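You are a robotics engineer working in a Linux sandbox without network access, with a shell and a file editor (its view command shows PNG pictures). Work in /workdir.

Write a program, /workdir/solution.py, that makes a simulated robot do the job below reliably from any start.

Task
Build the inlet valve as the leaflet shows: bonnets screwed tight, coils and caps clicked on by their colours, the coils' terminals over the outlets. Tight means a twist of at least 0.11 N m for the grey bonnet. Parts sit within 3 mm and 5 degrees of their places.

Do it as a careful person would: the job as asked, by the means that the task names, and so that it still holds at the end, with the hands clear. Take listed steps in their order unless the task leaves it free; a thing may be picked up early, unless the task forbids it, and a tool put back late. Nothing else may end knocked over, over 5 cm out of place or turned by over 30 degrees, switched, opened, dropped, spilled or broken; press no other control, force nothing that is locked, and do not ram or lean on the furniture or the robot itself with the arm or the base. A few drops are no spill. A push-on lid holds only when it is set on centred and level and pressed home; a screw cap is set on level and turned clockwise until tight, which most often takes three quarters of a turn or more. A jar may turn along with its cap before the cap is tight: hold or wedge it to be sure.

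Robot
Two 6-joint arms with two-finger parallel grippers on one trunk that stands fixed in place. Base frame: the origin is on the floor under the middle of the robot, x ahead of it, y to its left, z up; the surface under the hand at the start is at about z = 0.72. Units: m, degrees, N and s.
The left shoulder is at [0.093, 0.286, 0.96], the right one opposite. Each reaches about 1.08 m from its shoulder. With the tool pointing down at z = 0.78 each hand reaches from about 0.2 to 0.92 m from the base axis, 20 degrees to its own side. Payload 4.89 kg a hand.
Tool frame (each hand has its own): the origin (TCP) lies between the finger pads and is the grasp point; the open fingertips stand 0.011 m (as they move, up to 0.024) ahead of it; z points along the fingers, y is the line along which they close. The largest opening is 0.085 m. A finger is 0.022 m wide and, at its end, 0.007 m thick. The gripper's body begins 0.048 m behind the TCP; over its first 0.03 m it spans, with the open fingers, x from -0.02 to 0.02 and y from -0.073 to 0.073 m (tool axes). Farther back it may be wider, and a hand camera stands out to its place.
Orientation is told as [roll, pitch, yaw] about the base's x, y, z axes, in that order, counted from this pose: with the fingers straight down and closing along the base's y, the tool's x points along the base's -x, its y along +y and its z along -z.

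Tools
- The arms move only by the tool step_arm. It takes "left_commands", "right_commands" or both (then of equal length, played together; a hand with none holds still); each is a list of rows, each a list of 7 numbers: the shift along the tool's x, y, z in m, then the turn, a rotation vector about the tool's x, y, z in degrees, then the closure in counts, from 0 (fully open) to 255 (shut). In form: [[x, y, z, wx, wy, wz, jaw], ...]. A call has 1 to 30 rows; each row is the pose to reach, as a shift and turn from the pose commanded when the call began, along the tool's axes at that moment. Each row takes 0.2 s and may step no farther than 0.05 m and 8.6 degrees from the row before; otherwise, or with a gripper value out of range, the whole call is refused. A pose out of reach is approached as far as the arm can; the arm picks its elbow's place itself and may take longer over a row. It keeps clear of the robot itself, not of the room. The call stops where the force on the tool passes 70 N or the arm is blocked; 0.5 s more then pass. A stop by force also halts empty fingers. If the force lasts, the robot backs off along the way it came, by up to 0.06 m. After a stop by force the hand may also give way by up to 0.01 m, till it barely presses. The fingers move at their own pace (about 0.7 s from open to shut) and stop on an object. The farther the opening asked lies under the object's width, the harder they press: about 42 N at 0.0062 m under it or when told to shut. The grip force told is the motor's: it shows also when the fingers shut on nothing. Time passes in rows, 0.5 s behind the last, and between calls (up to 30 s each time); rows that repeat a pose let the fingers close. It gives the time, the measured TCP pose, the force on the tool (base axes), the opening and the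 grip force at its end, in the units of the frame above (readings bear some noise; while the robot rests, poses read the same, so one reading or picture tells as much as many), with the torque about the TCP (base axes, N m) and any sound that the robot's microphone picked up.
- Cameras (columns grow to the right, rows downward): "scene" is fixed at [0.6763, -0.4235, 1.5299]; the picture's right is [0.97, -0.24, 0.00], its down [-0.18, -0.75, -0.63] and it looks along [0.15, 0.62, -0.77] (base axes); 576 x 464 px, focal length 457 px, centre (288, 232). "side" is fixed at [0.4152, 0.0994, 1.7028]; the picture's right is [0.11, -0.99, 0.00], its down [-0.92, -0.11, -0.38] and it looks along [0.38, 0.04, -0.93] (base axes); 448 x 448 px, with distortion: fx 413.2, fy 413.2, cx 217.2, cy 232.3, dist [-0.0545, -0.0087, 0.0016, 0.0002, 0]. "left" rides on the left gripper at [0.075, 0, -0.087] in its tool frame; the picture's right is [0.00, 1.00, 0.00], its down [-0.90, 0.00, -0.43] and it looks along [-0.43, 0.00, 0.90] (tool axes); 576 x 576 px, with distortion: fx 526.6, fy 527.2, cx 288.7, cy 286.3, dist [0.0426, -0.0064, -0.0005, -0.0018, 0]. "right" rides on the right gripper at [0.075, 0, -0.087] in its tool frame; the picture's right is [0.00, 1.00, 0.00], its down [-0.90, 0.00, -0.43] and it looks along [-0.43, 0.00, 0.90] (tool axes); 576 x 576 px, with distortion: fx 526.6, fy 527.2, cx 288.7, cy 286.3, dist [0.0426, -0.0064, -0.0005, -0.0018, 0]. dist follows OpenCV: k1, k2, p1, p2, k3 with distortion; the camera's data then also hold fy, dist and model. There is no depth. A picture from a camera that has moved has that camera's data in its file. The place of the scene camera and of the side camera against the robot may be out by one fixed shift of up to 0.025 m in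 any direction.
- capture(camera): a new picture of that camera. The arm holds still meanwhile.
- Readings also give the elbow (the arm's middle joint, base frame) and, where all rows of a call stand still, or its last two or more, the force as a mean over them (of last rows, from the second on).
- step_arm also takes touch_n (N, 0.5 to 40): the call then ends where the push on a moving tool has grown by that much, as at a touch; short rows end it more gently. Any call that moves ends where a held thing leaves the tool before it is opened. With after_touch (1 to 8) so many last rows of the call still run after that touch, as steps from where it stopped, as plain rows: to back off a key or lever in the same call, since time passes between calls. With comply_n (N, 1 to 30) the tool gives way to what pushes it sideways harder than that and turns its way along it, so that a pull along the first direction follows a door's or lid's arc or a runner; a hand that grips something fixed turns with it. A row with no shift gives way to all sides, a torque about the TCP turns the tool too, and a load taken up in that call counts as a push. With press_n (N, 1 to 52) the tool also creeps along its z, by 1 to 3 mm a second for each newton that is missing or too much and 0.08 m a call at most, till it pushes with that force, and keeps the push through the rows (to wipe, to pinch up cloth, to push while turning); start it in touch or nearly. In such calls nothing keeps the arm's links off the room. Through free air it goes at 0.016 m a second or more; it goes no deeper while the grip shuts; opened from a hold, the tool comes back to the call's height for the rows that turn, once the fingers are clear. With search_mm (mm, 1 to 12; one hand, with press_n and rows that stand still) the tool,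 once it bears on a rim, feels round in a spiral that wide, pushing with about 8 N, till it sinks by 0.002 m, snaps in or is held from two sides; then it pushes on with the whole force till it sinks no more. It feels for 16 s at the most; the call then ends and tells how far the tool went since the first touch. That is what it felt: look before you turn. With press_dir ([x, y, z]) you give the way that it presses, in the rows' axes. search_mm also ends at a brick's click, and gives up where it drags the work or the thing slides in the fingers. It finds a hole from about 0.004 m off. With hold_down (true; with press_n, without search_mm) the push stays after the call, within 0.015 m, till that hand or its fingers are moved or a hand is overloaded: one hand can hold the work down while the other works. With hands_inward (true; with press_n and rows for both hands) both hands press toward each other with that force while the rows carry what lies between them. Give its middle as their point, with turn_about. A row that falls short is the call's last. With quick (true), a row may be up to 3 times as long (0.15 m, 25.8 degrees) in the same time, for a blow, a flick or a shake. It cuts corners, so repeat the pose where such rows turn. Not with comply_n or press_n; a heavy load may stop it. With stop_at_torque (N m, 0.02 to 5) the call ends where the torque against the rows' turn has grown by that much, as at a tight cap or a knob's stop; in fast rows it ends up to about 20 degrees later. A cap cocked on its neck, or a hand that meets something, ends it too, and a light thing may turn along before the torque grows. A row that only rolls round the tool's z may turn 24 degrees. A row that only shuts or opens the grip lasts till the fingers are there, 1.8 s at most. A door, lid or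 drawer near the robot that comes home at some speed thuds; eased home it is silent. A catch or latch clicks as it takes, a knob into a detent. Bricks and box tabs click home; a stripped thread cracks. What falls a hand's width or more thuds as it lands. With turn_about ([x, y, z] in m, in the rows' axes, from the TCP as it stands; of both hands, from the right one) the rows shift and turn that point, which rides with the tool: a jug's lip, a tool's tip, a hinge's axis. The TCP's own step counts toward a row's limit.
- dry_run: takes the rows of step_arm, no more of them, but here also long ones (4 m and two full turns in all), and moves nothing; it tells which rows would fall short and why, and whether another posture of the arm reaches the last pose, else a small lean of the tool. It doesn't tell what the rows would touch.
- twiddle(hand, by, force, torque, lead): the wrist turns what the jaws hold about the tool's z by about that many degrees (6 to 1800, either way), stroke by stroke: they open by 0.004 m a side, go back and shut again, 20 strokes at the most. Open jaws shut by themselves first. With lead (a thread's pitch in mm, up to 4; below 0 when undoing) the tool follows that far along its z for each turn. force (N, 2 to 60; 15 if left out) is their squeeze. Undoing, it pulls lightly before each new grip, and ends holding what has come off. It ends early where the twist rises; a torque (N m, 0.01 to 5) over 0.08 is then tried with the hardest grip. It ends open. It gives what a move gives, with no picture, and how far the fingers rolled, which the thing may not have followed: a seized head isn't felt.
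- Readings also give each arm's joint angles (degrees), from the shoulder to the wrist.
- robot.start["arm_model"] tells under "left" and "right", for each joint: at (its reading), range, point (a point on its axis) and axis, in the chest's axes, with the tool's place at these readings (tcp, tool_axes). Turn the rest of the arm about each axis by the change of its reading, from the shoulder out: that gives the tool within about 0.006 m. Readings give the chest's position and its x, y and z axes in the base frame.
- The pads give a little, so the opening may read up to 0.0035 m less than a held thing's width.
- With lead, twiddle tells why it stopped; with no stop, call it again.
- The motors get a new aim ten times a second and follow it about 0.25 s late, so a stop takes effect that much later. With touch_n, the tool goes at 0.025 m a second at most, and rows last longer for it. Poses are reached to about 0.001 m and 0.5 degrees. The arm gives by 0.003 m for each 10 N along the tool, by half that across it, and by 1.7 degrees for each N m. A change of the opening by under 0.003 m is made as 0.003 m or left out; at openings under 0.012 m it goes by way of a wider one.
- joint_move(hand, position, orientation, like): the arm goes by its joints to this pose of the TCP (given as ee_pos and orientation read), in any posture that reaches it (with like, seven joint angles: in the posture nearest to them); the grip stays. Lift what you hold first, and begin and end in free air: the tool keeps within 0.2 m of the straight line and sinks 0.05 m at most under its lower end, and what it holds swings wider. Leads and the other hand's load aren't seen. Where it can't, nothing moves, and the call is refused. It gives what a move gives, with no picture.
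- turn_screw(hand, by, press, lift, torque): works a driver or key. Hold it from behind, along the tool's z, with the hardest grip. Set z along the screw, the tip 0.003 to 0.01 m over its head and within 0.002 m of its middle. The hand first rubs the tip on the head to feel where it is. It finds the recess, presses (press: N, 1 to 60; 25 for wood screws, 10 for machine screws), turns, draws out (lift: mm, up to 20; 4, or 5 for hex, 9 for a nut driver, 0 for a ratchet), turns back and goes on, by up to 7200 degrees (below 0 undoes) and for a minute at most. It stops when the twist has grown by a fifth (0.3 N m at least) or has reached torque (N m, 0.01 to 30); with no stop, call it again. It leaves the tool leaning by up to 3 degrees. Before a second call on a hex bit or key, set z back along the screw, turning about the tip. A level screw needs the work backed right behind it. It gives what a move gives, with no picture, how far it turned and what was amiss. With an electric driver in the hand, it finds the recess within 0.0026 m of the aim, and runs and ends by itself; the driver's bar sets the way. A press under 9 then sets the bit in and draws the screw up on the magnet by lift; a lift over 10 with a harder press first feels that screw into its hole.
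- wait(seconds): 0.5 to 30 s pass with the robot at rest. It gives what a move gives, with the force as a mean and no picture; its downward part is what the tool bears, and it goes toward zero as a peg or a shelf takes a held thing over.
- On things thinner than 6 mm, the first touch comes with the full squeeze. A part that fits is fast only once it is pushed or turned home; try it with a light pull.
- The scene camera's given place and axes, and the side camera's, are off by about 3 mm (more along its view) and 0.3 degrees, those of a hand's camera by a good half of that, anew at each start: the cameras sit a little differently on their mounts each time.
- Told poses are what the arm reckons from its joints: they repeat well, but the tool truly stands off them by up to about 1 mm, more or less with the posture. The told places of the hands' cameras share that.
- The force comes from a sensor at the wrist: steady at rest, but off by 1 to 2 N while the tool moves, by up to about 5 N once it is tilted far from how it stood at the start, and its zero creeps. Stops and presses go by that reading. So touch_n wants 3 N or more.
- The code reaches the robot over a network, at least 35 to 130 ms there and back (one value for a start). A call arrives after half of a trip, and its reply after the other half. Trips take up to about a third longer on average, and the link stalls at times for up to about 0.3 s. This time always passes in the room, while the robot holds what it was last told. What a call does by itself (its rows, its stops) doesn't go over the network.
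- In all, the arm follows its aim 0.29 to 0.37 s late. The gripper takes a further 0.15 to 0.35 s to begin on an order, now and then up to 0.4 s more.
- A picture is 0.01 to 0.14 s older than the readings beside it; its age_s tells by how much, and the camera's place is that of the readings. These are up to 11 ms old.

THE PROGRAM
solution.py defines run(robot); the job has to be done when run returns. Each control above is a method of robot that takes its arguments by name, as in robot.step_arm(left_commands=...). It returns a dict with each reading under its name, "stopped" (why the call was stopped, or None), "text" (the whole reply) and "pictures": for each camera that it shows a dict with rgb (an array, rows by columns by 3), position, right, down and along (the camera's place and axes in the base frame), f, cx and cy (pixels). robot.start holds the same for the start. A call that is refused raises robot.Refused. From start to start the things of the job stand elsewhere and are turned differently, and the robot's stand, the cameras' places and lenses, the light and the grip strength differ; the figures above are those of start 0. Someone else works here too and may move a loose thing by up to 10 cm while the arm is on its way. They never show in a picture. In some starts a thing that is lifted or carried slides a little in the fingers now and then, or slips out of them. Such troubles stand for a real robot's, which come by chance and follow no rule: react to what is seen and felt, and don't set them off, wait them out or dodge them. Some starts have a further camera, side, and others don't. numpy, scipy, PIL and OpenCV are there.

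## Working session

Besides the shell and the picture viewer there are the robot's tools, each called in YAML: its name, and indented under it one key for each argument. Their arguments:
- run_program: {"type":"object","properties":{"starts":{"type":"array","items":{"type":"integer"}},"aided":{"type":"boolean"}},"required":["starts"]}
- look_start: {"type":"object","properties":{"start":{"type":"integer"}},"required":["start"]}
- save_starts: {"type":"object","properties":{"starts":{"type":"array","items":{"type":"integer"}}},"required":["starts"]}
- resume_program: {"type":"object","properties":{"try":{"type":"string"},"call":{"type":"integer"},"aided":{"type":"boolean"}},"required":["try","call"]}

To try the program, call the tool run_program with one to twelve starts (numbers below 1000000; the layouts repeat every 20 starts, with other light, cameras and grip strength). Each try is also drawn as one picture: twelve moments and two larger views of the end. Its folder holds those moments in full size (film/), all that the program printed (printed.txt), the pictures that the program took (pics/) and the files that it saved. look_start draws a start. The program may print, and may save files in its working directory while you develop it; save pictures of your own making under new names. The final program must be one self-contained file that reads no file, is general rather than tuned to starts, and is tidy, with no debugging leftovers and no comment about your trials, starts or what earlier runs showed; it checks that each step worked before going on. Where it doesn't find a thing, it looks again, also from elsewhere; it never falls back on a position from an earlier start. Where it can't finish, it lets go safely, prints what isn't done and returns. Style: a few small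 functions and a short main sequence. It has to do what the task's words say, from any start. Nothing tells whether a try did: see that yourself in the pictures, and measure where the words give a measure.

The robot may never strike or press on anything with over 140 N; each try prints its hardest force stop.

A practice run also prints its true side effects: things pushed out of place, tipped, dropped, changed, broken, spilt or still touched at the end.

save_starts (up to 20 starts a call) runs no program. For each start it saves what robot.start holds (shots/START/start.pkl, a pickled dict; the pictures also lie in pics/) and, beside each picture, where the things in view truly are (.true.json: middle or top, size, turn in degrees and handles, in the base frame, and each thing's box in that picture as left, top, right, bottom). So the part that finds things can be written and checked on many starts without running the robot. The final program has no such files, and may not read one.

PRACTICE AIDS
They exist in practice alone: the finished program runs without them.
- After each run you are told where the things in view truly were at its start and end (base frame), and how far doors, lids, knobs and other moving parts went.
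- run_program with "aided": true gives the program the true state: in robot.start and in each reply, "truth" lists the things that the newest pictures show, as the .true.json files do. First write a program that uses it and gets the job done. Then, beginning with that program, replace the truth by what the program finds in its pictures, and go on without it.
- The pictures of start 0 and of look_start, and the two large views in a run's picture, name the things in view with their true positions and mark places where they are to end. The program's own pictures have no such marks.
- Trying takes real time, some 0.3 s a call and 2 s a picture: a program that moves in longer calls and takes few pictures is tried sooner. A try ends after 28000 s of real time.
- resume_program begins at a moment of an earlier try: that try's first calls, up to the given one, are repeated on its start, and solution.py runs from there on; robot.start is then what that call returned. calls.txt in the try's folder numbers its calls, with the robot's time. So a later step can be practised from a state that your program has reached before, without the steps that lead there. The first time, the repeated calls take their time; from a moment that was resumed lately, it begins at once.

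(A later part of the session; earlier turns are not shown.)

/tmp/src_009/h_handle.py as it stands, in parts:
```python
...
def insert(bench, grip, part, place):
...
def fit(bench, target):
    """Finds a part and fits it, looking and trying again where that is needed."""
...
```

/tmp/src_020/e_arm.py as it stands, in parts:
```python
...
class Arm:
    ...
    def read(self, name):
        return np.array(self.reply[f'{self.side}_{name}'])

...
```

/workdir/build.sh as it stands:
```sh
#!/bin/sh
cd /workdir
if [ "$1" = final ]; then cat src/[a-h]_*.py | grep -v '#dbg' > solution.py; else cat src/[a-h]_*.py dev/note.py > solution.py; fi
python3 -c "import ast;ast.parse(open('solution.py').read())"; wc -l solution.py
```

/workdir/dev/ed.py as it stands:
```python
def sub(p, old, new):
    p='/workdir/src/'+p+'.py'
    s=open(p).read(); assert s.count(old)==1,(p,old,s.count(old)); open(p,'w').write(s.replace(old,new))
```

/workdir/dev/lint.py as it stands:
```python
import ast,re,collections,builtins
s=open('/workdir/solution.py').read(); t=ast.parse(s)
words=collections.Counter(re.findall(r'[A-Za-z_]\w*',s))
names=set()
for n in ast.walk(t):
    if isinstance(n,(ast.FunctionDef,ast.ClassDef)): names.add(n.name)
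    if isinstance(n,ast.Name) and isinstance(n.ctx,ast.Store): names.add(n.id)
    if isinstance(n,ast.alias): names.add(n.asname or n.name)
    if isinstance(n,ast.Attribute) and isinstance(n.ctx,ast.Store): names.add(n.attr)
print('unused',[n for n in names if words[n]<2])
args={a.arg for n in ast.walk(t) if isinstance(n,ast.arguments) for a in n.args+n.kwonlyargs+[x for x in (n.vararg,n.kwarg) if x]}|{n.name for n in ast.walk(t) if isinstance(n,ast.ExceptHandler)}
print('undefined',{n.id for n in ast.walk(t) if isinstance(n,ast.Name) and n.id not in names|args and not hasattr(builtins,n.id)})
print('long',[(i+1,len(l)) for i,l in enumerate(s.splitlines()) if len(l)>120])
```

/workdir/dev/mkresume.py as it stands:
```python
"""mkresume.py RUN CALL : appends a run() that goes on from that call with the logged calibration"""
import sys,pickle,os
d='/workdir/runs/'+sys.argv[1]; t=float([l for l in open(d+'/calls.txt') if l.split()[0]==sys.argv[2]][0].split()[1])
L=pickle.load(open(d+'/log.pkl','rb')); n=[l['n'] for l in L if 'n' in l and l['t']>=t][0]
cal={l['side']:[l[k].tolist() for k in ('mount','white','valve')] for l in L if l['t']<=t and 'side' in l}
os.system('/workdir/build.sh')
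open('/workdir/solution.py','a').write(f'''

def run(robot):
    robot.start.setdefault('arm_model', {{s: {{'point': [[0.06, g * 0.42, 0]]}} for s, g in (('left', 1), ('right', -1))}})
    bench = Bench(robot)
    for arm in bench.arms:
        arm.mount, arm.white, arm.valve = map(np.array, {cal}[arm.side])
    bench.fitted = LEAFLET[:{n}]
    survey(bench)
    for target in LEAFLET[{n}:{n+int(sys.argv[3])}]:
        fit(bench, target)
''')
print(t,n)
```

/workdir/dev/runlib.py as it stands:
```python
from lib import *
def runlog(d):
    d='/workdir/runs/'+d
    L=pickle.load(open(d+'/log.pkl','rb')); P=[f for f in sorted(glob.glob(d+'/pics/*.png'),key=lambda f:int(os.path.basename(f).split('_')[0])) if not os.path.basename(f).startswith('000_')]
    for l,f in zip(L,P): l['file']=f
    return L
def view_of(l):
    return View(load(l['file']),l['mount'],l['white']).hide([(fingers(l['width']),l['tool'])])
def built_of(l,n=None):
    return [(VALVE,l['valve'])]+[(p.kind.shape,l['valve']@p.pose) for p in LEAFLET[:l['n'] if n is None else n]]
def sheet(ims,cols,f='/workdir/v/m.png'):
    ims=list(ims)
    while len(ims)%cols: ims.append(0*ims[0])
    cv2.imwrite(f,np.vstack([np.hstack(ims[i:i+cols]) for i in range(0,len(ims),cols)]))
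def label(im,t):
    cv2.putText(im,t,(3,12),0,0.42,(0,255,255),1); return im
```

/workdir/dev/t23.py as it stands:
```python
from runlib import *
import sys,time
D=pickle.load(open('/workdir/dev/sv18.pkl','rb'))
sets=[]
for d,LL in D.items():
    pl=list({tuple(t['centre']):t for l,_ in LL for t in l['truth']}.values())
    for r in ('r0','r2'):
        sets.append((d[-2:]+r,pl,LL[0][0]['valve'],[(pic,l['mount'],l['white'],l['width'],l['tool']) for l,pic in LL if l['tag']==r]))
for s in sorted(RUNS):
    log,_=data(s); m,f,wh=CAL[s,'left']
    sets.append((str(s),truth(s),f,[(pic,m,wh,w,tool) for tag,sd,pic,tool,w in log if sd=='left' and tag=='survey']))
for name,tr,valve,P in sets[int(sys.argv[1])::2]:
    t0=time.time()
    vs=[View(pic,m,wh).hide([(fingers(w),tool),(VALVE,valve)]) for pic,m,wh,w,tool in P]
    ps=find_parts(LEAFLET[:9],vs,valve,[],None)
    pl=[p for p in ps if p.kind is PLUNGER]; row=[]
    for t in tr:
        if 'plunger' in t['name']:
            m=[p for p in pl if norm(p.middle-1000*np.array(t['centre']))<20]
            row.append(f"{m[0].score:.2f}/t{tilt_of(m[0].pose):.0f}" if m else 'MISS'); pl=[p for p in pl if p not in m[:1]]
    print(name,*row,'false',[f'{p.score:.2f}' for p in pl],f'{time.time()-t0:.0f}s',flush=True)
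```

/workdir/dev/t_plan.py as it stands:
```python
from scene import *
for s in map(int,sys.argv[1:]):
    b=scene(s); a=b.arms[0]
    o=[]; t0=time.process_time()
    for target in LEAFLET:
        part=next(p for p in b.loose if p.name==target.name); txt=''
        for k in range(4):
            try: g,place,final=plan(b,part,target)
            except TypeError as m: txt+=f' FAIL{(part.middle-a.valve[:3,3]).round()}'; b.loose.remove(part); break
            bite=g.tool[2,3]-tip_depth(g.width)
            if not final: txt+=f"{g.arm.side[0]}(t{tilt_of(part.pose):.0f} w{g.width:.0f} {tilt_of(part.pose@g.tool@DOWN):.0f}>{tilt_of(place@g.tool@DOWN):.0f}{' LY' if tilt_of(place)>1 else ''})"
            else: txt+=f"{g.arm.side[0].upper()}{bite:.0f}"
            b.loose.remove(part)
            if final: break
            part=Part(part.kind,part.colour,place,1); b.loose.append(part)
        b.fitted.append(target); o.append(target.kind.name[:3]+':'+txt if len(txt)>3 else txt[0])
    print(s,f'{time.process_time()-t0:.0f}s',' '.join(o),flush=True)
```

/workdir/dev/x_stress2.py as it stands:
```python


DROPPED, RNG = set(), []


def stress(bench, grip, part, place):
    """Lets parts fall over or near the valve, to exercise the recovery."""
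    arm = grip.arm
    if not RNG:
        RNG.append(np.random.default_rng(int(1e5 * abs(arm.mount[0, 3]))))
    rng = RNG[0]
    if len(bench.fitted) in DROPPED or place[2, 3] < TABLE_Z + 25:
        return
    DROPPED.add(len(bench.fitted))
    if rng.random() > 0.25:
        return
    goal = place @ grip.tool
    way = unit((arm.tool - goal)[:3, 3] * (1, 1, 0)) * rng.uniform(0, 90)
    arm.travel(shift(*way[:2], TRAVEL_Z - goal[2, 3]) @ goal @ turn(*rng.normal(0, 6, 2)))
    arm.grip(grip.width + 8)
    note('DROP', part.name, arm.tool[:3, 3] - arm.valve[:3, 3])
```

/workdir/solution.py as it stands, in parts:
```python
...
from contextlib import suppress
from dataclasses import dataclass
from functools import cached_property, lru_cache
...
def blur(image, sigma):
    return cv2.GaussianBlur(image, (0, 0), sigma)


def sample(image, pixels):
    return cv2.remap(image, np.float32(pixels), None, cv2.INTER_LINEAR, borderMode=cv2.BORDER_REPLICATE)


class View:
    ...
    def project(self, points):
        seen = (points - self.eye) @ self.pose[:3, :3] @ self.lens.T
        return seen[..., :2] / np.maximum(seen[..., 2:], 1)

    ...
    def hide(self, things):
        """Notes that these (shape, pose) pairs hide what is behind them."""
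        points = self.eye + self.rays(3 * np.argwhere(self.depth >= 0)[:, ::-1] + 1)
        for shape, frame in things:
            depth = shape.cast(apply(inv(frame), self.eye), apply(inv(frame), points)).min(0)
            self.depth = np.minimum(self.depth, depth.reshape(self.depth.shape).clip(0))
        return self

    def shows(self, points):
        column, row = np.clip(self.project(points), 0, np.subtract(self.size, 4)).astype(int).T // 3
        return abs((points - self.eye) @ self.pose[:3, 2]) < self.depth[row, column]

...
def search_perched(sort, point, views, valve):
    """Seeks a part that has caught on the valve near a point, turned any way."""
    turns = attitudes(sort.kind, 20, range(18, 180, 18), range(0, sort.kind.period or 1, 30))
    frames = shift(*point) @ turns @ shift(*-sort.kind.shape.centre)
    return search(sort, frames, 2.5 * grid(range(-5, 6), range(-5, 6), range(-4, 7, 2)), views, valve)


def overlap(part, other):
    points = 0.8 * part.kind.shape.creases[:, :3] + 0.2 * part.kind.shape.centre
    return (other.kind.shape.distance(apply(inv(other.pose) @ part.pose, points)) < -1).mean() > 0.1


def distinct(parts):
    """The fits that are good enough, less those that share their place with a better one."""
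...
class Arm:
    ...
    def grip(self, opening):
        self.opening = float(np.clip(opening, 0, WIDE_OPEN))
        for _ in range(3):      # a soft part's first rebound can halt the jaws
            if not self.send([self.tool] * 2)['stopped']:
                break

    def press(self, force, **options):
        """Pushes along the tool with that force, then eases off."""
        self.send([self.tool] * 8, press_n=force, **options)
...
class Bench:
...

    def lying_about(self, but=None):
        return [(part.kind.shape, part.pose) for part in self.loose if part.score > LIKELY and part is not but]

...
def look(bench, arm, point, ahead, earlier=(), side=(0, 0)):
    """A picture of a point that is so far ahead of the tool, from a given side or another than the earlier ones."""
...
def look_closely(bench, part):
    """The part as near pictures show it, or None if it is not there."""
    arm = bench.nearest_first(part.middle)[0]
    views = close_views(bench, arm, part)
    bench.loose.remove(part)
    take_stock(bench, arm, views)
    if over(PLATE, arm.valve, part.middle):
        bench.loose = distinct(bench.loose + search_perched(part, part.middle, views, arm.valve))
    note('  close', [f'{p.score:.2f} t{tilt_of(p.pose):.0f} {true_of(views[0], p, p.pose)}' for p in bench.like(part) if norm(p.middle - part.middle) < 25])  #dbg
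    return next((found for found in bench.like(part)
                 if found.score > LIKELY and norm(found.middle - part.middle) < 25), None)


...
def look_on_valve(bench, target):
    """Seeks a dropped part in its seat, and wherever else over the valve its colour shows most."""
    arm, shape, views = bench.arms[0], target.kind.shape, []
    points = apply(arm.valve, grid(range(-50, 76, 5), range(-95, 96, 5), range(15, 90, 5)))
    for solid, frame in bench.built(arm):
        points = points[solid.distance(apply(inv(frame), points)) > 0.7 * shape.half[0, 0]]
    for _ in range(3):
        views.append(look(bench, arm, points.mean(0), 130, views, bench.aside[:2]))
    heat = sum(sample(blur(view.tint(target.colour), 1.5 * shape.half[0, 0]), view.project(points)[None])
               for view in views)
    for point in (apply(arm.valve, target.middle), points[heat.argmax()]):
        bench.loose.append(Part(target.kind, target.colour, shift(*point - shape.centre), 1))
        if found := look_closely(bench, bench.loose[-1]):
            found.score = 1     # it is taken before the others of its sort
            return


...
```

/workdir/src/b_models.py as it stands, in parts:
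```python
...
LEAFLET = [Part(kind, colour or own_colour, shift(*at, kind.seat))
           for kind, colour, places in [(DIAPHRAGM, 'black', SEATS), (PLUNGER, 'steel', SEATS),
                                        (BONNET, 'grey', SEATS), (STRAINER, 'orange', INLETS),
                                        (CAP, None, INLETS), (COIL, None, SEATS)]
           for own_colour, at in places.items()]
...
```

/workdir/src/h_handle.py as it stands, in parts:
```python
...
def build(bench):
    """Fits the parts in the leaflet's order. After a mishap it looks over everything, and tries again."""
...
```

```bash
cd /workdir && export OMP_NUM_THREADS=1 OPENBLAS_NUM_THREADS=1 && sed -i 's/find_parts(LEAFLET\[:9\],vs,valve,\[\],None)/find_parts(LEAFLET[:9],vs,valve,[],set())/' dev/t23.py && python3 - <<'E'
s=open('dev/mkresume.py').read()
s=s.replace("""    for target in LEAFLET[{n}:{n+int(sys.argv[3])}]:
        fit(bench, target)
""","""    del LEAFLET[{n+int(sys.argv[3])}:]
    build(bench)
""")
open('dev/mkresume.py','w').write(s)
E
(timeout 550 python3 dev/t_plan.py 0 1 2 3 4 5 6 7 8 9 > /tmp/p0.txt 2>&1 &) ; timeout 550 python3 dev/t_plan.py 10 11 12 13 14 15 16 17 18 19 > /tmp/p1.txt 2>&1; sleep 10; cat /tmp/p0.txt /tmp/p1.txt | cut -c1-330
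```

```text
0 6s L L L L L L bon:l(t105 w16 45>60)L27 L bon:l(t105 w16 55>50)R27 str:r(t0 w4 0>0)L16 L L L coi:r(t0 w38 0>0)L6 coi:l(t0 w38 40>40)R6 R
1 3s L L L R L L bon:l(t105 w38 45>45 LY)l(t105 w16 55>50)L27 L bon:l(t105 w16 55>50)L27 R R R R R R R
2 5s dia:l(t105 w17 50>50 LY)r(t105 w17 65>40)R10 L L L L L bon:l(t105 w16 45>60)R27 L bon:l(t105 w38 20>20 LY)r(t105 w16 55>50)R27 R R R cap:r(t89 w33 44>45)R7 R coi:r(t0 w38 10>10)R6 R
3 6s L L L L L L bon:l(t105 w38 27>25 LY)r(t105 w16 55>50)L27 L bon:l(t105 w16 45>60)R27 str:r(t0 w4 0>0)L16 R L R coi:r(t0 w38 0>0)L6 coi:l(t0 w38 25>25)R6 R
4 4s L L L L L L bon:l(t105 w38 25>25 LY)r(t105 w16 55>50)R27 L bon:l(t105 w38 25>25 LY)r(t105 w16 55>50)R27 R R R R R R R
5 6s L L L L L L bon:l(t105 w38 22>20 LY)r(t105 w16 55>50)L27 bon:l(t105 w38 15>15 LY)r(t105 w16 55>50)R27 bon:l(t85 w16 40>45)R27 L R L R coi:r(t0 w38 0>0)L6 coi:l(t0 w38 30>30)R6 coi:r(t0 w38 5>5)R6
6 3s L L L L L L bon:l(t105 w16 45>60)L27 bon:l(t105 w38 41>65)L27 bon:r(t105 w16 55>50)L27 R R R R R R R
7 2s L L L L L L L L bon:l(t105 w38 20>20 LY)r(t105 w16 55>50)L27 R R R R R coi:r(t0 w38 15>15)L6 R
8 7s L dia:l(t104 w17 44>45 LY)l(t105 w17 65>40)L10 dia:l(t0 w17 0>0)R10 L L R bon:l(t105 w16 41>65)L27 L bon:l(t116 w16 57>60)R27 R R R R R R R
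9 3s L L L L L L bon:l(t105 w38 10>10 LY)r(t105 w16 55>50)L27 L bon:l(t105 w16 56>50)L27 R R R R R R R
10 4s L L L L L L bon:l(t105 w16 45>60)R27 L bon:l(t105 w38 30>30 LY)l(t105 w16 55>50)R27 str:r(t88 w14 43>45)R16 R R R R coi:r(t0 w38 5>5)R6 R
11 6s L L dia:l(t0 w17 0>0)R10 L L R bon:l(t105 w16 41>65)L27 L bon:l(t105 w16 56>50)R27 R R R R R coi:r(t0 w38 10>10)L6 R
12 4s L L L L L L bon:l(t105 w38 5>5 LY)r(t105 w16 55>50)L27 L bon:l(t105 w16 55>50)L27 R str:r(t91 w19 36>35 LY)l(t90 w14 45>45)L16 R R R R R
13 3s L L L L L L L bon:l(t105 w16 50>55)L27 bon:l(t105 w16 50>55)L27 R R cap:r(t89 w33 44>45)L7 R R R R
14 7s L L L L L L bon:l(t105 w16 41>65)L27 L bon:l(t116 w16 66>50)R27 L L cap:r(t0 w33 0>0)L7 L coi:r(t0 w38 0>0)L6 coi:r(t0 w38 30>30)R6 coi:l(t0 w38 40>40)R6
15 4s L L L L L L bon:l(t105 w16 45>60)R27 L bon:l(t105 w16 55>50)R27 str:r(t0 w4 0>0)L16 R L R R coi:r(t0 w38 10>10)R6 R
16 3s L L L L plu:l(t91 w10 46>45)L11 L bon:l(t105 w16 45>60)L27 L bon:l(t93 w16 48>45)L27 R R R R R R R
17 2s L L L L L L bon:l(t105 w38 0>0 LY)r(t105 w16 55>50)R27 L L R R R R R coi:r(t0 w38 5>5)R6 R
18 4s L L L L L L bon:l(t105 w16 10>0 LY)r(t105 w16 55>50)L27 L bon:l(t105 w16 50>55)L27 str:r(t93 w14 48>45)L16 R R R R R coi:r(t0 w38 10>10)L6
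19 3s L L L L L L bon:l(t105 w16 55>50)L27 L bon:l(t105 w16 55>50)L27 str:r(t91 w14 47>45)L16 L R R R R R
```

```bash
cd /workdir && export OMP_NUM_THREADS=1 OPENBLAS_NUM_THREADS=1 && cat dev/ed.py dev/t31.py dev/runlib.py dev/mk21.py; (timeout 550 python3 dev/t23.py 0 > /tmp/p0.txt 2>&1 &) ; timeout 550 python3 dev/t23.py 1 > /tmp/p1.txt 2>&1; sleep 5; cat /tmp/p0.txt /tmp/p1.txt | cut -c1-130
```

```text
def sub(p, old, new):
    p='/workdir/src/'+p+'.py'
    s=open(p).read(); assert s.count(old)==1,(p,old,s.count(old)); open(p,'w').write(s.replace(old,new))
from runlib import *
import time
D=pickle.load(open('/workdir/dev/drop21.pkl','rb')); ims=[]
for s,LL in list(D.items())[int(sys.argv[1])::2]:
    seen={}
    for (l,pic,odd),(l2,pic2,_) in zip(LL,LL[1:]):
        for t in odd:
            c=1000*np.array(t['centre']); key=tuple(t['centre'])
            if seen.get(key,0)>=3 or max(norm(x['tool'][:3,3]-c) for x in (l,l2))>125 or l2['t']-l['t']>8: continue
            w=t['name'].split(); n=l['n']
            if s==123: n=8
            vs=[View(p,x['mount'],x['white']).hide([(fingers(x['width']),x['tool'])]+built_of(x,n)) for x,p in ((l,pic),(l2,pic2))]
            if not all(v.shows(c[None]+(0,0,6))[0] for v in vs): continue
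            seen[key]=seen.get(key,0)+1; t0=time.time(); k=KINDS[w[-1]]
            guess=apply(l['valve'],LEAFLET[8].middle) if s==123 else c+np.random.uniform(-6,6,3)
            r=search_perched(Part(k,w[0],None),guess,vs,l['valve'])
            print(s,w[-1],t['tilt'],[(f'{p.score:.2f}',(p.middle-c).round(1),round(tilt_of(p.pose))) for p in r],f'{time.time()-t0:.0f}s',flush=True)
from lib import *
def runlog(d):
    d='/workdir/runs/'+d
    L=pickle.load(open(d+'/log.pkl','rb')); P=[f for f in sorted(glob.glob(d+'/pics/*.png'),key=lambda f:int(os.path.basename(f).split('_')[0])) if not os.path.basename(f).startswith('000_')]
    for l,f in zip(L,P): l['file']=f
    return L
def view_of(l):
    return View(load(l['file']),l['mount'],l['white']).hide([(fingers(l['width']),l['tool'])])
def built_of(l,n=None):
    return [(VALVE,l['valve'])]+[(p.kind.shape,l['valve']@p.pose) for p in LEAFLET[:l['n'] if n is None else n]]
def sheet(ims,cols,f='/workdir/v/m.png'):
    ims=list(ims)
    while len(ims)%cols: ims.append(0*ims[0])
    cv2.imwrite(f,np.vstack([np.hstack(ims[i:i+cols]) for i in range(0,len(ims),cols)]))
def label(im,t):
    cv2.putText(im,t,(3,12),0,0.42,(0,255,255),1); return im
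from runlib import *
D={}
for d in sorted(glob.glob('/workdir/runs/021_*')):
    L=runlog(os.path.basename(d))
    keep=[l for l in L if norm((l['tool']-l['valve'])[:2,3])<260 and l['tag']=='stock']
    odd=lambda l:[t for t in l['truth'] if t['name'].split()[-1] in KINDS and over(box(85,115,0,1,9),l['valve'],1000*np.array(t['centre'])) and not any(p.name.split()[1]==t['name'].split()[-1] and norm(apply(l['valve'],p.middle)-1000*np.array(t['centre']))<(9 if p.kind is COIL else 3) for p in LEAFLET)]
    D[int(d[-3:])]=[(l,load(l['file']),odd(l)) for l in keep if odd(l)]
    print(d[-3:],len(D[int(d[-3:])]),{(t['name'].split()[-1],tuple(t['centre']),t['tilt']) for _,_,o in D[int(d[-3:])] for t in o})
pickle.dump(D,open('/workdir/dev/drop21.pkl','wb'))
60r0 0.65/t0 0.62/t1 0.78/t0 false [] 7s
68r0 0.71/t0 0.54/t0 MISS false ['0.39'] 7s
82r0 0.67/t0 0.66/t0 0.67/t0 false [] 7s
83r0 0.63/t0 0.66/t0 0.68/t0 false [] 6s
84r0 0.73/t0 0.59/t0 0.59/t0 false [] 7s
91r0 0.65/t0 0.69/t0 0.64/t0 false ['0.50'] 7s
92r0 0.68/t0 0.55/t5 0.60/t0 false [] 6s
95r0 0.64/t2 0.66/t0 0.64/t0 false [] 5s
96r0 0.68/t0 0.63/t92 0.68/t0 false ['0.38'] 5s
97r0 0.65/t0 0.61/t0 0.68/t0 false [] 6s
2 0.67/t0 0.63/t1 0.61/t0 false [] 4s
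24 0.77/t0 0.64/t0 0.61/t0 false [] 5s
27 0.68/t0 0.55/t0 0.69/t11 false [] 4s
30 0.58/t0 0.68/t0 0.64/t0 false ['0.50'] 4s
32 0.68/t0 0.63/t0 0.68/t0 false [] 4s
35 0.58/t7 0.71/t0 0.63/t0 false [] 3s
38 0.70/t0 0.54/t3 0.61/t0 false [] 3s
60r2 0.63/t0 0.70/t0 0.67/t0 false [] 6s
68r2 0.65/t0 MISS 0.65/t0 false [] 9s
82r2 0.64/t0 0.74/t0 0.75/t0 false [] 7s
83r2 0.71/t0 0.67/t0 0.69/t0 false [] 6s
84r2 0.76/t0 0.70/t0 0.70/t0 false [] 8s
91r2 0.65/t0 0.63/t0 0.67/t0 false [] 7s
92r2 0.57/t0 0.57/t0 0.52/t0 false [] 8s
95r2 0.66/t0 0.69/t0 0.71/t0 false [] 6s
96r2 0.70/t0 0.62/t89 0.65/t0 false [] 5s
97r2 0.70/t0 0.64/t0 0.63/t7 false [] 6s
8 0.72/t0 0.66/t0 0.65/t5 false ['0.40'] 4s
25 0.57/t11 0.56/t0 0.67/t0 false [] 4s
29 0.63/t0 0.71/t0 0.70/t0 false ['0.40'] 4s
31 0.66/t0 0.58/t3 0.61/t0 false ['0.48', '0.37'] 4s
33 0.83/t0 0.72/t0 0.71/t0 false ['0.44'] 5s
36 0.63/t0 0.59/t90 0.68/t0 false [] 4s
39 0.71/t11 0.73/t0 0.69/t0 false ['0.38'] 4s
```

```bash
cd /workdir && export OMP_NUM_THREADS=1 OPENBLAS_NUM_THREADS=1 && python3 - <<'E'
import sys; sys.path.insert(0,'dev')
from ed import sub
sub('f_plan','''    def lying_about(self, but=None):
''','''    def lookalikes(self, arm, sort):
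        """The fitted parts that could be taken for a dropped one, in the base frame."""
        return [replace(part, pose=arm.valve @ part.pose) for part in self.fitted if part.colour == sort.colour]

    def lying_about(self, but=None):
''')
sub('a_geom','from dataclasses import dataclass','from dataclasses import dataclass, replace')
sub('g_look','''        bench.loose = distinct(bench.loose + search_perched(part, part.middle, views, arm.valve))
''','''        perched = search_perched(part, part.middle, views, arm.valve)
        if not any(overlap(*pair) for pair in product(perched, bench.lookalikes(arm, part))):
            bench.loose = distinct(bench.loose + perched)
''')
sub('g_look','''    for _ in range(3):
        views.append(look(bench, arm, points.mean(0), 130, views, bench.aside[:2]))
    heat = sum(sample(blur(view.tint(target.colour), 1.5 * shape.half[0, 0]), view.project(points)[None])
               for view in views)
''','''    for _ in range(3):
        views.append(look(bench, arm, points.mean(0), 130, views, bench.aside[:2]))
        view = views[-1].hide([(part.kind.shape, part.pose) for part in bench.lookalikes(arm, target)])
        tint = sample(blur(view.tint(target.colour), 1.5 * shape.half[0, 0]), view.project(points)[None])
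        heat = heat + tint * view.shows(2 * points - view.eye)
''')
sub('g_look','''    arm, shape, views = bench.arms[0], target.kind.shape, []
''','''    arm, shape, views, heat = bench.arms[0], target.kind.shape, [], 0
''')
E
./build.sh final && python3 dev/lint.py; ./build.sh && cat dev/x_stress2.py >> solution.py
```

```text
1298 solution.py
unused ['run']
undefined set()
long []
1364 solution.py
```

run_program:
  starts: [122,123,127,129,132,134,137,125]
  aided: true

```text
start 122: the program ran to its end; ended at 1712 s after 614 calls; force stops 0; side effects: none; picture: runs/022_start122/film.png
truly, at the start (base frame, m): black diaphragm middle [0.703, 0.163, 0.73], turned -90.0 degrees; steel plunger middle [0.705, 0.03, 0.735], turned 60.0 degrees; black diaphragm middle [0.821, 0.28, 0.737], turned -81.0 degrees; steel plunger middle [0.777, 0.369, 0.735], turned -155.0 degrees; black diaphragm middle [0.784, 0.232, 0.737], turned -84.0 degrees; steel plunger middle [0.847, 0.365, 0.735], turned -43.0 degrees; orange inlet strainer middle [0.67, -0.055, 0.733], turned 64.0 degrees; orange inlet strainer middle [0.801, -0.278, 0.741], turned -164.0 degrees; grey bonnet middle [0.942, 0.077, 0.742], turned -40.0 degrees; red coil middle [0.891, -0.282, 0.741], turned -90.0 degrees; grey bonnet middle [0.888, 0.212, 0.754], turned -90.0 degrees; yellow coil middle [0.949, -0.12, 0.741], turned 140.0 degrees; grey bonnet middle [0.916, 0.287, 0.742], turned 149.0 degrees; blue coil middle [0.891, -0.212, 0.741], turned -90.0 degrees; red inlet cap middle [0.806, -0.217, 0.742], turned 154.0 degrees; blue inlet cap middle [0.696, -0.194, 0.736], turned 91.0 degrees
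truly, at the end (base frame, m): black diaphragm middle [0.791, -0.064, 0.765], turned -73.0 degrees; black diaphragm middle [0.792, 0.065, 0.765], turned -171.0 degrees; steel plunger middle [0.791, -0.064, 0.78], turned 54.0 degrees; black diaphragm middle [0.791, 0.0, 0.765], turned 40.0 degrees; steel plunger middle [0.791, 0.0, 0.78], turned 152.0 degrees; orange inlet strainer middle [0.843, 0.032, 0.767], turned -90.0 degrees; orange inlet strainer middle [0.843, -0.031, 0.767], turned 89.0 degrees; grey bonnet middle [0.791, 0.001, 0.782], turned -71.0 degrees; red coil middle [0.784, 0.065, 0.793], turned -90.0 degrees; grey bonnet middle [0.791, 0.065, 0.782], turned 35.0 degrees; yellow coil middle [0.784, 0.001, 0.793], turned -90.0 degrees; grey bonnet middle [0.791, -0.063, 0.782], turned -174.0 degrees; blue coil middle [0.784, -0.063, 0.793], turned -90.0 degrees; red inlet cap middle [0.843, 0.032, 0.772], turned -56.0 degrees; blue inlet cap middle [0.843, -0.032, 0.772], turned 168.0 degrees
black diaphragm: it does not sit right
blue coil: it slipped out

start 123: the program ran to its end; ended at 2576 s after 1080 calls; force stops 0; side effects: none; picture: runs/022_start123/film.png
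truly, at the start (base frame, m): black diaphragm middle [0.767, 0.182, 0.737], turned -100.0 degrees; steel plunger middle [0.658, 0.171, 0.735], turned 23.0 degrees; black diaphragm middle [0.735, 0.242, 0.737], turned -99.0 degrees; steel plunger middle [0.838, 0.357, 0.743], turned -120.0 degrees; black diaphragm middle [0.612, 0.32, 0.729], turned -173.0 degrees; steel plunger middle [0.778, 0.469, 0.735], turned 35.0 degrees; orange inlet strainer middle [0.842, -0.23, 0.741], turned -97.0 degrees; orange inlet strainer middle [0.77, -0.177, 0.741], turned -35.0 degrees; grey bonnet middle [0.956, 0.19, 0.742], turned 154.0 degrees; red coil middle [0.891, -0.232, 0.741], turned -90.0 degrees; grey bonnet middle [0.888, 0.262, 0.754], turned -90.0 degrees; yellow coil middle [0.933, -0.059, 0.741], turned 28.0 degrees; grey bonnet middle [0.871, 0.435, 0.734], turned 7.0 degrees; blue coil middle [0.891, -0.162, 0.741], turned -90.0 degrees; red inlet cap middle [0.67, -0.135, 0.734], turned -102.0 degrees; blue inlet cap middle [0.668, -0.075, 0.734], turned 68.0 degrees
truly, at the end (base frame, m): black diaphragm middle [0.79, 0.05, 0.765], turned 123.0 degrees; steel plunger middle [0.79, 0.113, 0.78], turned 144.0 degrees; black diaphragm middle [0.79, -0.014, 0.765], turned -8.0 degrees; steel plunger middle [0.79, 0.05, 0.78], turned -45.0 degrees; black diaphragm middle [0.79, 0.113, 0.765], turned -67.0 degrees; steel plunger middle [0.798, 0.084, 0.771], turned 118.0 degrees; orange inlet strainer middle [0.842, -0.23, 0.741], turned -97.0 degrees; orange inlet strainer middle [0.77, -0.177, 0.741], turned -35.0 degrees; grey bonnet middle [0.956, 0.19, 0.742], turned 154.0 degrees; red coil middle [0.891, -0.232, 0.741], turned -90.0 degrees; grey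 bonnet middle [0.888, 0.262, 0.754], turned -90.0 degrees; yellow coil middle [0.933, -0.059, 0.741], turned 28.0 degrees; grey bonnet middle [0.871, 0.435, 0.734], turned 7.0 degrees; blue coil middle [0.891, -0.162, 0.741], turned -90.0 degrees; red inlet cap middle [0.67, -0.135, 0.734], turned -102.0 degrees; blue inlet cap middle [0.668, -0.075, 0.734], turned 68.0 degrees
steel plunger: it slipped out
steel plunger: none is at hand
steel plunger: there is no way to take it
steel plunger: none is at hand
steel plunger: none is at hand
steel plunger: none is at hand
steel plunger: none is at hand
steel plunger: none is at hand
steel plunger: there is no way to take it
Stopped: could not fit the steel plunger. Not fitted: steel plunger, grey bonnet, grey bonnet, grey bonnet, orange strainer, orange strainer, red cap, blue cap, red coil, yellow coil, blue coil

start 127: the program ran to its end; ended at 2170 s after 815 calls; force stops 0; side effects: none; picture: runs/022_start127/film.png
truly, at the start (base frame, m): black diaphragm middle [0.664, 0.04, 0.729], turned -65.0 degrees; steel plunger middle [0.766, 0.12, 0.743], turned 55.0 degrees; black diaphragm middle [0.569, 0.216, 0.729], turned 16.0 degrees; steel plunger middle [0.712, 0.261, 0.735], turned 130.0 degrees; black diaphragm middle [0.745, 0.202, 0.737], turned -48.0 degrees; steel plunger middle [0.815, 0.388, 0.735], turned 88.0 degrees; orange inlet strainer middle [0.762, -0.323, 0.741], turned 90.0 degrees; orange inlet strainer middle [0.679, -0.006, 0.733], turned -144.0 degrees; grey bonnet middle [0.882, 0.14, 0.754], turned -90.0 degrees; red coil middle [0.88, -0.343, 0.738], turned 72.0 degrees; grey bonnet middle [0.888, 0.212, 0.754], turned -90.0 degrees; yellow coil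 middle [0.937, -0.1, 0.741], turned 167.0 degrees; grey bonnet middle [0.851, 0.317, 0.742], turned 89.0 degrees; blue coil middle [0.891, -0.212, 0.741], turned -90.0 degrees; red inlet cap middle [0.808, -0.321, 0.742], turned -142.0 degrees; blue inlet cap middle [0.741, -0.164, 0.742], turned -5.0 degrees
truly, at the end (base frame, m): black diaphragm middle [0.791, 0.0, 0.765], turned 43.0 degrees; steel plunger middle [0.791, 0.0, 0.78], turned -66.0 degrees; black diaphragm middle [0.791, 0.064, 0.765], turned -118.0 degrees; steel plunger middle [0.791, 0.064, 0.78], turned -124.0 degrees; black diaphragm middle [0.791, -0.064, 0.765], turned 68.0 degrees; steel plunger middle [0.791, -0.064, 0.78], turned 147.0 degrees; orange inlet strainer middle [0.843, -0.032, 0.767], turned 90.0 degrees; orange inlet strainer middle [0.843, 0.032, 0.767], turned 91.0 degrees; grey bonnet middle [0.791, 0.064, 0.782], turned 142.0 degrees; red coil middle [0.784, 0.064, 0.793], turned -90.0 degrees; grey bonnet middle [0.791, -0.064, 0.782], turned 103.0 degrees; yellow coil middle [0.784, 0.0, 0.793], turned -90.0 degrees; grey bonnet middle [0.791, 0.0, 0.782], turned -149.0 degrees; blue coil middle [0.784, -0.064, 0.793], turned -90.0 degrees; red inlet cap middle [0.843, 0.032, 0.772], turned -6.0 degrees; blue inlet cap middle [0.843, -0.032, 0.772], turned 115.0 degrees
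black diaphragm: it slipped out
black diaphragm: it slipped out
steel plunger: none is at hand
grey bonnet: it slipped out
grey bonnet: none is at hand
orange strainer: it does not sit right

start 129: the program ran to its end; ended at 5920 s after 2208 calls; force stops 0; side effects: none; picture: runs/022_start129/film.png
truly, at the start (base frame, m): black diaphragm middle [0.662, 0.08, 0.737], turned 37.0 degrees; steel plunger middle [0.714, 0.108, 0.743], turned -90.0 degrees; black diaphragm middle [0.746, 0.249, 0.737], turned 70.0 degrees; steel plunger middle [0.626, 0.286, 0.735], turned -159.0 degrees; black diaphragm middle [0.803, 0.211, 0.737], turned 73.0 degrees; steel plunger middle [0.669, 0.255, 0.743], turned -153.0 degrees; orange inlet strainer middle [0.557, -0.243, 0.733], turned -69.0 degrees; orange inlet strainer middle [0.572, -0.178, 0.733], turned 171.0 degrees; grey bonnet middle [0.871, 0.135, 0.742], turned 110.0 degrees; red coil middle [0.791, -0.332, 0.741], turned -90.0 degrees; grey bonnet middle [0.788, 0.162, 0.754], turned -90.0 degrees; yellow coil middle [0.857, -0.111, 0.741], turned 57.0 degrees; grey bonnet middle [0.728, 0.351, 0.734], turned -170.0 degrees; blue coil middle [0.823, -0.269, 0.741], turned 103.0 degrees; red inlet cap middle [0.695, -0.316, 0.742], turned 116.0 degrees; blue inlet cap middle [0.678, -0.199, 0.742], turned -124.0 degrees
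truly, at the end (base frame, m): black diaphragm middle [0.691, -0.049, 0.765], turned -174.0 degrees; steel plunger middle [0.691, 0.014, 0.78], turned 51.0 degrees; black diaphragm middle [0.692, 0.014, 0.765], turned 132.0 degrees; steel plunger middle [0.692, -0.049, 0.78], turned -145.0 degrees; orange inlet strainer middle [0.743, -0.081, 0.767], turned -87.0 degrees; orange inlet strainer middle [0.743, -0.017, 0.767], turned 90.0 degrees; grey bonnet middle [0.691, 0.014, 0.782], turned -175.0 degrees; red coil middle [0.684, 0.014, 0.793], turned -90.0 degrees; grey bonnet middle [0.691, -0.05, 0.782], turned 10.0 degrees; yellow coil middle [0.554, 0.014, 0.739], turned -17.0 degrees; blue coil middle [0.823, -0.269, 0.741], turned 103.0 degrees; red inlet cap middle [0.743, -0.018, 0.772], turned -63.0 degrees; blue inlet cap middle [0.743, -0.082, 0.772], turned -3.0 degrees; yellow t-shirt middle [0.766, -0.532, 0.752], its own corners (two of the hem, then the upper outer ends) [[0.77, -0.611, 0.721], [0.762, -0.539, 0.721], [0.864, -0.483, 0.721], [0.689, -0.587, 0.721]], the middle of its top edge [0.788, -0.448, 0.725], 20% lying open
black diaphragm: it slipped out
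black diaphragm: it slipped out
steel plunger: it slipped out
grey bonnet: it slipped out
grey bonnet: it slipped out
red cap: it slipped out
yellow coil: it slipped out
yellow coil: none is at hand
yellow coil: none is at hand
yellow coil: none is at hand
yellow coil: none is at hand
yellow coil: none is at hand
yellow coil: none is at hand
yellow coil: none is at hand
Stopped: could not fit the yellow coil. Not fitted: yellow coil, blue coil

start 132: the program ran to its end; ended at 3126 s after 1256 calls; force stops 0; side effects: none; picture: runs/022_start132/film.png
truly, at the start (base frame, m): black diaphragm middle [0.663, 0.153, 0.733], turned 32.0 degrees; steel plunger middle [0.606, 0.034, 0.735], turned -5.0 degrees; black diaphragm middle [0.715, 0.371, 0.729], turned 63.0 degrees; steel plunger middle [0.66, 0.201, 0.735], turned 160.0 degrees; black diaphragm middle [0.676, 0.274, 0.737], turned -36.0 degrees; steel plunger middle [0.525, 0.271, 0.735], turned -95.0 degrees; orange inlet strainer middle [0.785, -0.318, 0.741], turned -175.0 degrees; orange inlet strainer middle [0.647, -0.141, 0.729], turned -92.0 degrees; grey bonnet middle [0.899, 0.12, 0.742], turned 53.0 degrees; red coil middle [0.841, -0.282, 0.741], turned -90.0 degrees; grey bonnet middle [0.838, 0.212, 0.754], turned -90.0 degrees; yellow coil middle [0.87, -0.088, 0.741], turned -170.0 degrees; grey bonnet middle [0.839, 0.359, 0.734], turned -106.0 degrees; blue coil middle [0.841, -0.212, 0.741], turned -90.0 degrees; red inlet cap middle [0.714, -0.259, 0.742], turned -177.0 degrees; blue inlet cap middle [0.611, -0.134, 0.734], turned 91.0 degrees
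truly, at the end (base frame, m): black diaphragm middle [0.74, -0.064, 0.765], turned 31.0 degrees; steel plunger middle [0.74, 0.0, 0.78], turned 68.0 degrees; black diaphragm middle [0.74, 0.064, 0.765], turned 155.0 degrees; steel plunger middle [0.741, 0.064, 0.78], turned 41.0 degrees; black diaphragm middle [0.74, 0.0, 0.765], turned 88.0 degrees; steel plunger middle [0.416, 0.062, 0.725], turned 4.0 degrees; orange inlet strainer middle [0.785, -0.318, 0.741], turned -175.0 degrees; orange inlet strainer middle [0.647, -0.141, 0.729], turned -92.0 degrees; grey bonnet middle [0.899, 0.12, 0.742], turned 53.0 degrees; red coil middle [0.841, -0.282, 0.741], turned -90.0 degrees; grey bonnet middle [0.838, 0.212, 0.754], turned -90.0 degrees; yellow coil middle [0.87, -0.088, 0.741], turned -170.0 degrees; grey bonnet middle [0.839, 0.359, 0.734], turned -106.0 degrees; blue coil middle [0.841, -0.212, 0.741], turned -90.0 degrees; red inlet cap middle [0.714, -0.259, 0.742], turned -177.0 degrees; blue inlet cap middle [0.611, -0.134, 0.734], turned 91.0 degrees
steel plunger: it slipped out
black diaphragm: none is at hand
black diaphragm: the jaws missed it
steel plunger: it slipped out
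steel plunger: none is at hand
steel plunger: none is at hand
steel plunger: none is at hand
steel plunger: none is at hand
steel plunger: none is at hand
steel plunger: none is at hand
steel plunger: there is no way to take it
steel plunger: none is at hand
Stopped: could not fit the steel plunger. Not fitted: steel plunger, grey bonnet, grey bonnet, grey bonnet, orange strainer, orange strainer, red cap, blue cap, red coil, yellow coil, blue coil

start 134: the program ran to its end; ended at 2541 s after 1102 calls; force stops 0; side effects: none; picture: runs/022_start134/film.png
truly, at the start (base frame, m): black diaphragm middle [0.69, 0.183, 0.729], turned -32.0 degrees; steel plunger middle [0.764, 0.241, 0.743], turned -134.0 degrees; black diaphragm middle [0.848, 0.369, 0.737], turned 142.0 degrees; steel plunger middle [0.612, 0.302, 0.735], turned 2.0 degrees; black diaphragm middle [0.687, 0.449, 0.729], turned 68.0 degrees; steel plunger middle [0.744, 0.347, 0.743], turned -70.0 degrees; orange inlet strainer middle [0.674, 0.037, 0.733], turned 76.0 degrees; orange inlet strainer middle [0.567, -0.083, 0.733], turned -52.0 degrees; grey bonnet middle [0.939, 0.236, 0.742], turned -3.0 degrees; red coil middle [0.891, -0.182, 0.741], turned -90.0 degrees; grey bonnet middle [0.888, 0.312, 0.754], turned -90.0 degrees; yellow coil middle [0.941, 0.057, 0.741], turned 155.0 degrees; grey bonnet middle [0.853, 0.444, 0.738], turned -144.0 degrees; blue coil middle [0.935, -0.115, 0.741], turned -161.0 degrees; red inlet cap middle [0.767, -0.159, 0.742], turned -171.0 degrees; blue inlet cap middle [0.706, -0.055, 0.738], turned 133.0 degrees
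truly, at the end (base frame, m): black diaphragm middle [0.79, 0.164, 0.765], turned -136.0 degrees; steel plunger middle [0.79, 0.1, 0.78], turned -35.0 degrees; black diaphragm middle [0.79, 0.036, 0.765], turned -38.0 degrees; steel plunger middle [0.791, 0.164, 0.78], turned 77.0 degrees; black diaphragm middle [0.791, 0.1, 0.765], turned 126.0 degrees; steel plunger middle [0.755, 0.182, 0.736], turned 62.0 degrees; orange inlet strainer middle [0.674, 0.037, 0.733], turned 76.0 degrees; orange inlet strainer middle [0.567, -0.083, 0.733], turned -52.0 degrees; grey bonnet middle [0.939, 0.236, 0.742], turned -3.0 degrees; red coil middle [0.891, -0.182, 0.741], turned -90.0 degrees; grey bonnet middle [0.888, 0.312, 0.754], turned -90.0 degrees; yellow coil middle [0.941, 0.057, 0.741], turned 155.0 degrees; grey bonnet middle [0.853, 0.444, 0.738], turned -144.0 degrees; blue coil middle [0.935, -0.115, 0.741], turned -161.0 degrees; red inlet cap middle [0.767, -0.159, 0.742], turned -171.0 degrees; blue inlet cap middle [0.706, -0.055, 0.738], turned 133.0 degrees
black diaphragm: it slipped out
steel plunger: it slipped out
steel plunger: it slipped out
steel plunger: none is at hand
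steel plunger: none is at hand
steel plunger: none is at hand
steel plunger: none is at hand
steel plunger: none is at hand
steel plunger: there is no way to take it
steel plunger: there is no way to take it
steel plunger: there is no way to take it
Stopped: could not fit the steel plunger. Not fitted: steel plunger, grey bonnet, grey bonnet, grey bonnet, orange strainer, orange strainer, red cap, blue cap, red coil, yellow coil, blue coil

start 137: the program ran to its end; ended at 4570 s after 1748 calls; force stops 0; side effects: none; picture: runs/022_start137/film.png
truly, at the start (base frame, m): black diaphragm middle [0.618, 0.139, 0.729], turned -151.0 degrees; steel plunger middle [0.663, 0.196, 0.735], turned 10.0 degrees; black diaphragm middle [0.778, 0.431, 0.729], turned 100.0 degrees; steel plunger middle [0.678, 0.286, 0.743], turned -171.0 degrees; black diaphragm middle [0.655, 0.413, 0.729], turned 167.0 degrees; steel plunger middle [0.614, 0.285, 0.735], turned 150.0 degrees; orange inlet strainer middle [0.627, -0.178, 0.733], turned 144.0 degrees; orange inlet strainer middle [0.594, -0.271, 0.733], turned -71.0 degrees; grey bonnet middle [0.885, 0.066, 0.742], turned 54.0 degrees; red coil middle [0.817, -0.259, 0.741], turned -52.0 degrees; grey bonnet middle [0.838, 0.262, 0.754], turned -90.0 degrees; yellow coil middle [0.902, -0.072, 0.741], turned 41.0 degrees; grey bonnet middle [0.832, 0.334, 0.754], turned -90.0 degrees; blue coil middle [0.841, -0.162, 0.741], turned -90.0 degrees; red inlet cap middle [0.611, -0.082, 0.734], turned -110.0 degrees; blue inlet cap middle [0.725, -0.085, 0.742], turned 174.0 degrees
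truly, at the end (base frame, m): black diaphragm middle [0.742, 0.05, 0.765], turned 88.0 degrees; steel plunger middle [0.742, 0.05, 0.78], turned 70.0 degrees; steel plunger middle [0.742, -0.014, 0.78], turned -12.0 degrees; black diaphragm middle [0.742, 0.114, 0.765], turned 98.0 degrees; steel plunger middle [0.742, 0.114, 0.78], turned -105.0 degrees; orange inlet strainer middle [0.793, 0.082, 0.767], turned 95.0 degrees; orange inlet strainer middle [0.793, 0.018, 0.767], turned -87.0 degrees; grey bonnet middle [0.741, -0.014, 0.782], turned 167.0 degrees; red coil middle [0.734, 0.114, 0.793], turned -90.0 degrees; grey bonnet middle [0.741, 0.114, 0.782], turned 23.0 degrees; yellow coil middle [0.669, -0.005, 0.741], turned 5.0 degrees; grey bonnet middle [0.741, 0.05, 0.782], turned 138.0 degrees; blue coil middle [0.841, -0.162, 0.741], turned -90.0 degrees; red inlet cap middle [0.793, 0.082, 0.772], turned -19.0 degrees; blue inlet cap middle [0.793, 0.018, 0.772], turned 173.0 degrees; yellow t-shirt middle [0.816, -0.432, 0.752], its own corners (two of the hem, then the upper outer ends) [[0.82, -0.511, 0.721], [0.812, -0.439, 0.721], [0.914, -0.383, 0.721], [0.739, -0.487, 0.721]], the middle of its top edge [0.838, -0.348, 0.725], 20% lying open
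black diaphragm: it does not sit right
black diaphragm: the jaws missed it
black diaphragm: it has moved
steel plunger: it slipped out
steel plunger: the jaws missed it
steel plunger: none is at hand
steel plunger: the fingers met something
steel plunger: there is no way to take it
steel plunger: none is at hand
steel plunger: the jaws missed it
red cap: it slipped out
yellow coil: it slipped out
yellow coil: there is no way to take it
yellow coil: there is no way to take it
yellow coil: there is no way to take it
yellow coil: there is no way to take it
yellow coil: there is no way to take it
yellow coil: there is no way to take it
yellow coil: there is no way to take it
Stopped: could not fit the yellow coil. Not fitted: yellow coil, blue coil

start 125: the program ran to its end; ended at 2168 s after 884 calls; force stops 0; side effects: none; picture: runs/022_start125/film.png
truly, at the start (base frame, m): black diaphragm middle [0.674, 0.089, 0.729], turned -179.0 degrees; steel plunger middle [0.814, 0.208, 0.743], turned -90.0 degrees; black diaphragm middle [0.704, 0.448, 0.729], turned 13.0 degrees; steel plunger middle [0.897, 0.418, 0.735], turned -70.0 degrees; black diaphragm middle [0.73, 0.351, 0.737], turned 88.0 degrees; steel plunger middle [0.855, 0.274, 0.743], turned 173.0 degrees; orange inlet strainer middle [0.681, 0.023, 0.733], turned 48.0 degrees; orange inlet strainer middle [0.805, -0.219, 0.741], turned 26.0 degrees; grey bonnet middle [0.959, 0.201, 0.742], turned 149.0 degrees; red coil middle [0.891, -0.232, 0.741], turned -90.0 degrees; grey bonnet middle [0.891, 0.332, 0.742], turned 73.0 degrees; yellow coil middle [0.932, -0.009, 0.741], turned -171.0 degrees; grey bonnet middle [0.79, 0.374, 0.741], turned -4.0 degrees; blue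 coil middle [0.934, -0.106, 0.741], turned 104.0 degrees; red inlet cap middle [0.741, -0.131, 0.742], turned 159.0 degrees; blue inlet cap middle [0.667, -0.048, 0.734], turned -10.0 degrees
truly, at the end (base frame, m): black diaphragm middle [0.79, -0.014, 0.765], turned -73.0 degrees; steel plunger middle [0.79, 0.049, 0.78], turned 14.0 degrees; black diaphragm middle [0.791, 0.114, 0.765], turned -137.0 degrees; steel plunger middle [0.756, 0.029, 0.736], turned -146.0 degrees; black diaphragm middle [0.79, 0.05, 0.765], turned -51.0 degrees; steel plunger middle [0.791, 0.114, 0.78], turned 120.0 degrees; orange inlet strainer middle [0.681, 0.023, 0.733], turned 48.0 degrees; orange inlet strainer middle [0.805, -0.219, 0.741], turned 26.0 degrees; grey bonnet middle [0.959, 0.201, 0.742], turned 149.0 degrees; red coil middle [0.891, -0.232, 0.741], turned -90.0 degrees; grey bonnet middle [0.891, 0.332, 0.742], turned 73.0 degrees; yellow coil middle [0.932, -0.009, 0.741], turned -171.0 degrees; grey bonnet middle [0.79, 0.374, 0.741], turned -4.0 degrees; blue coil middle [0.934, -0.106, 0.741], turned 104.0 degrees; red inlet cap middle [0.741, -0.131, 0.742], turned 159.0 degrees; blue inlet cap middle [0.667, -0.048, 0.734], turned -10.0 degrees
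steel plunger: it slipped out
steel plunger: it slipped out
steel plunger: none is at hand
steel plunger: there is no way to take it
steel plunger: none is at hand
steel plunger: there is no way to take it
steel plunger: there is no way to take it
steel plunger: there is no way to take it
steel plunger: there is no way to take it
Stopped: could not fit the steel plunger. Not fitted: steel plunger, grey bonnet, grey bonnet, grey bonnet, orange strainer, orange strainer, red cap, blue cap, red coil, yellow coil, blue coil
```

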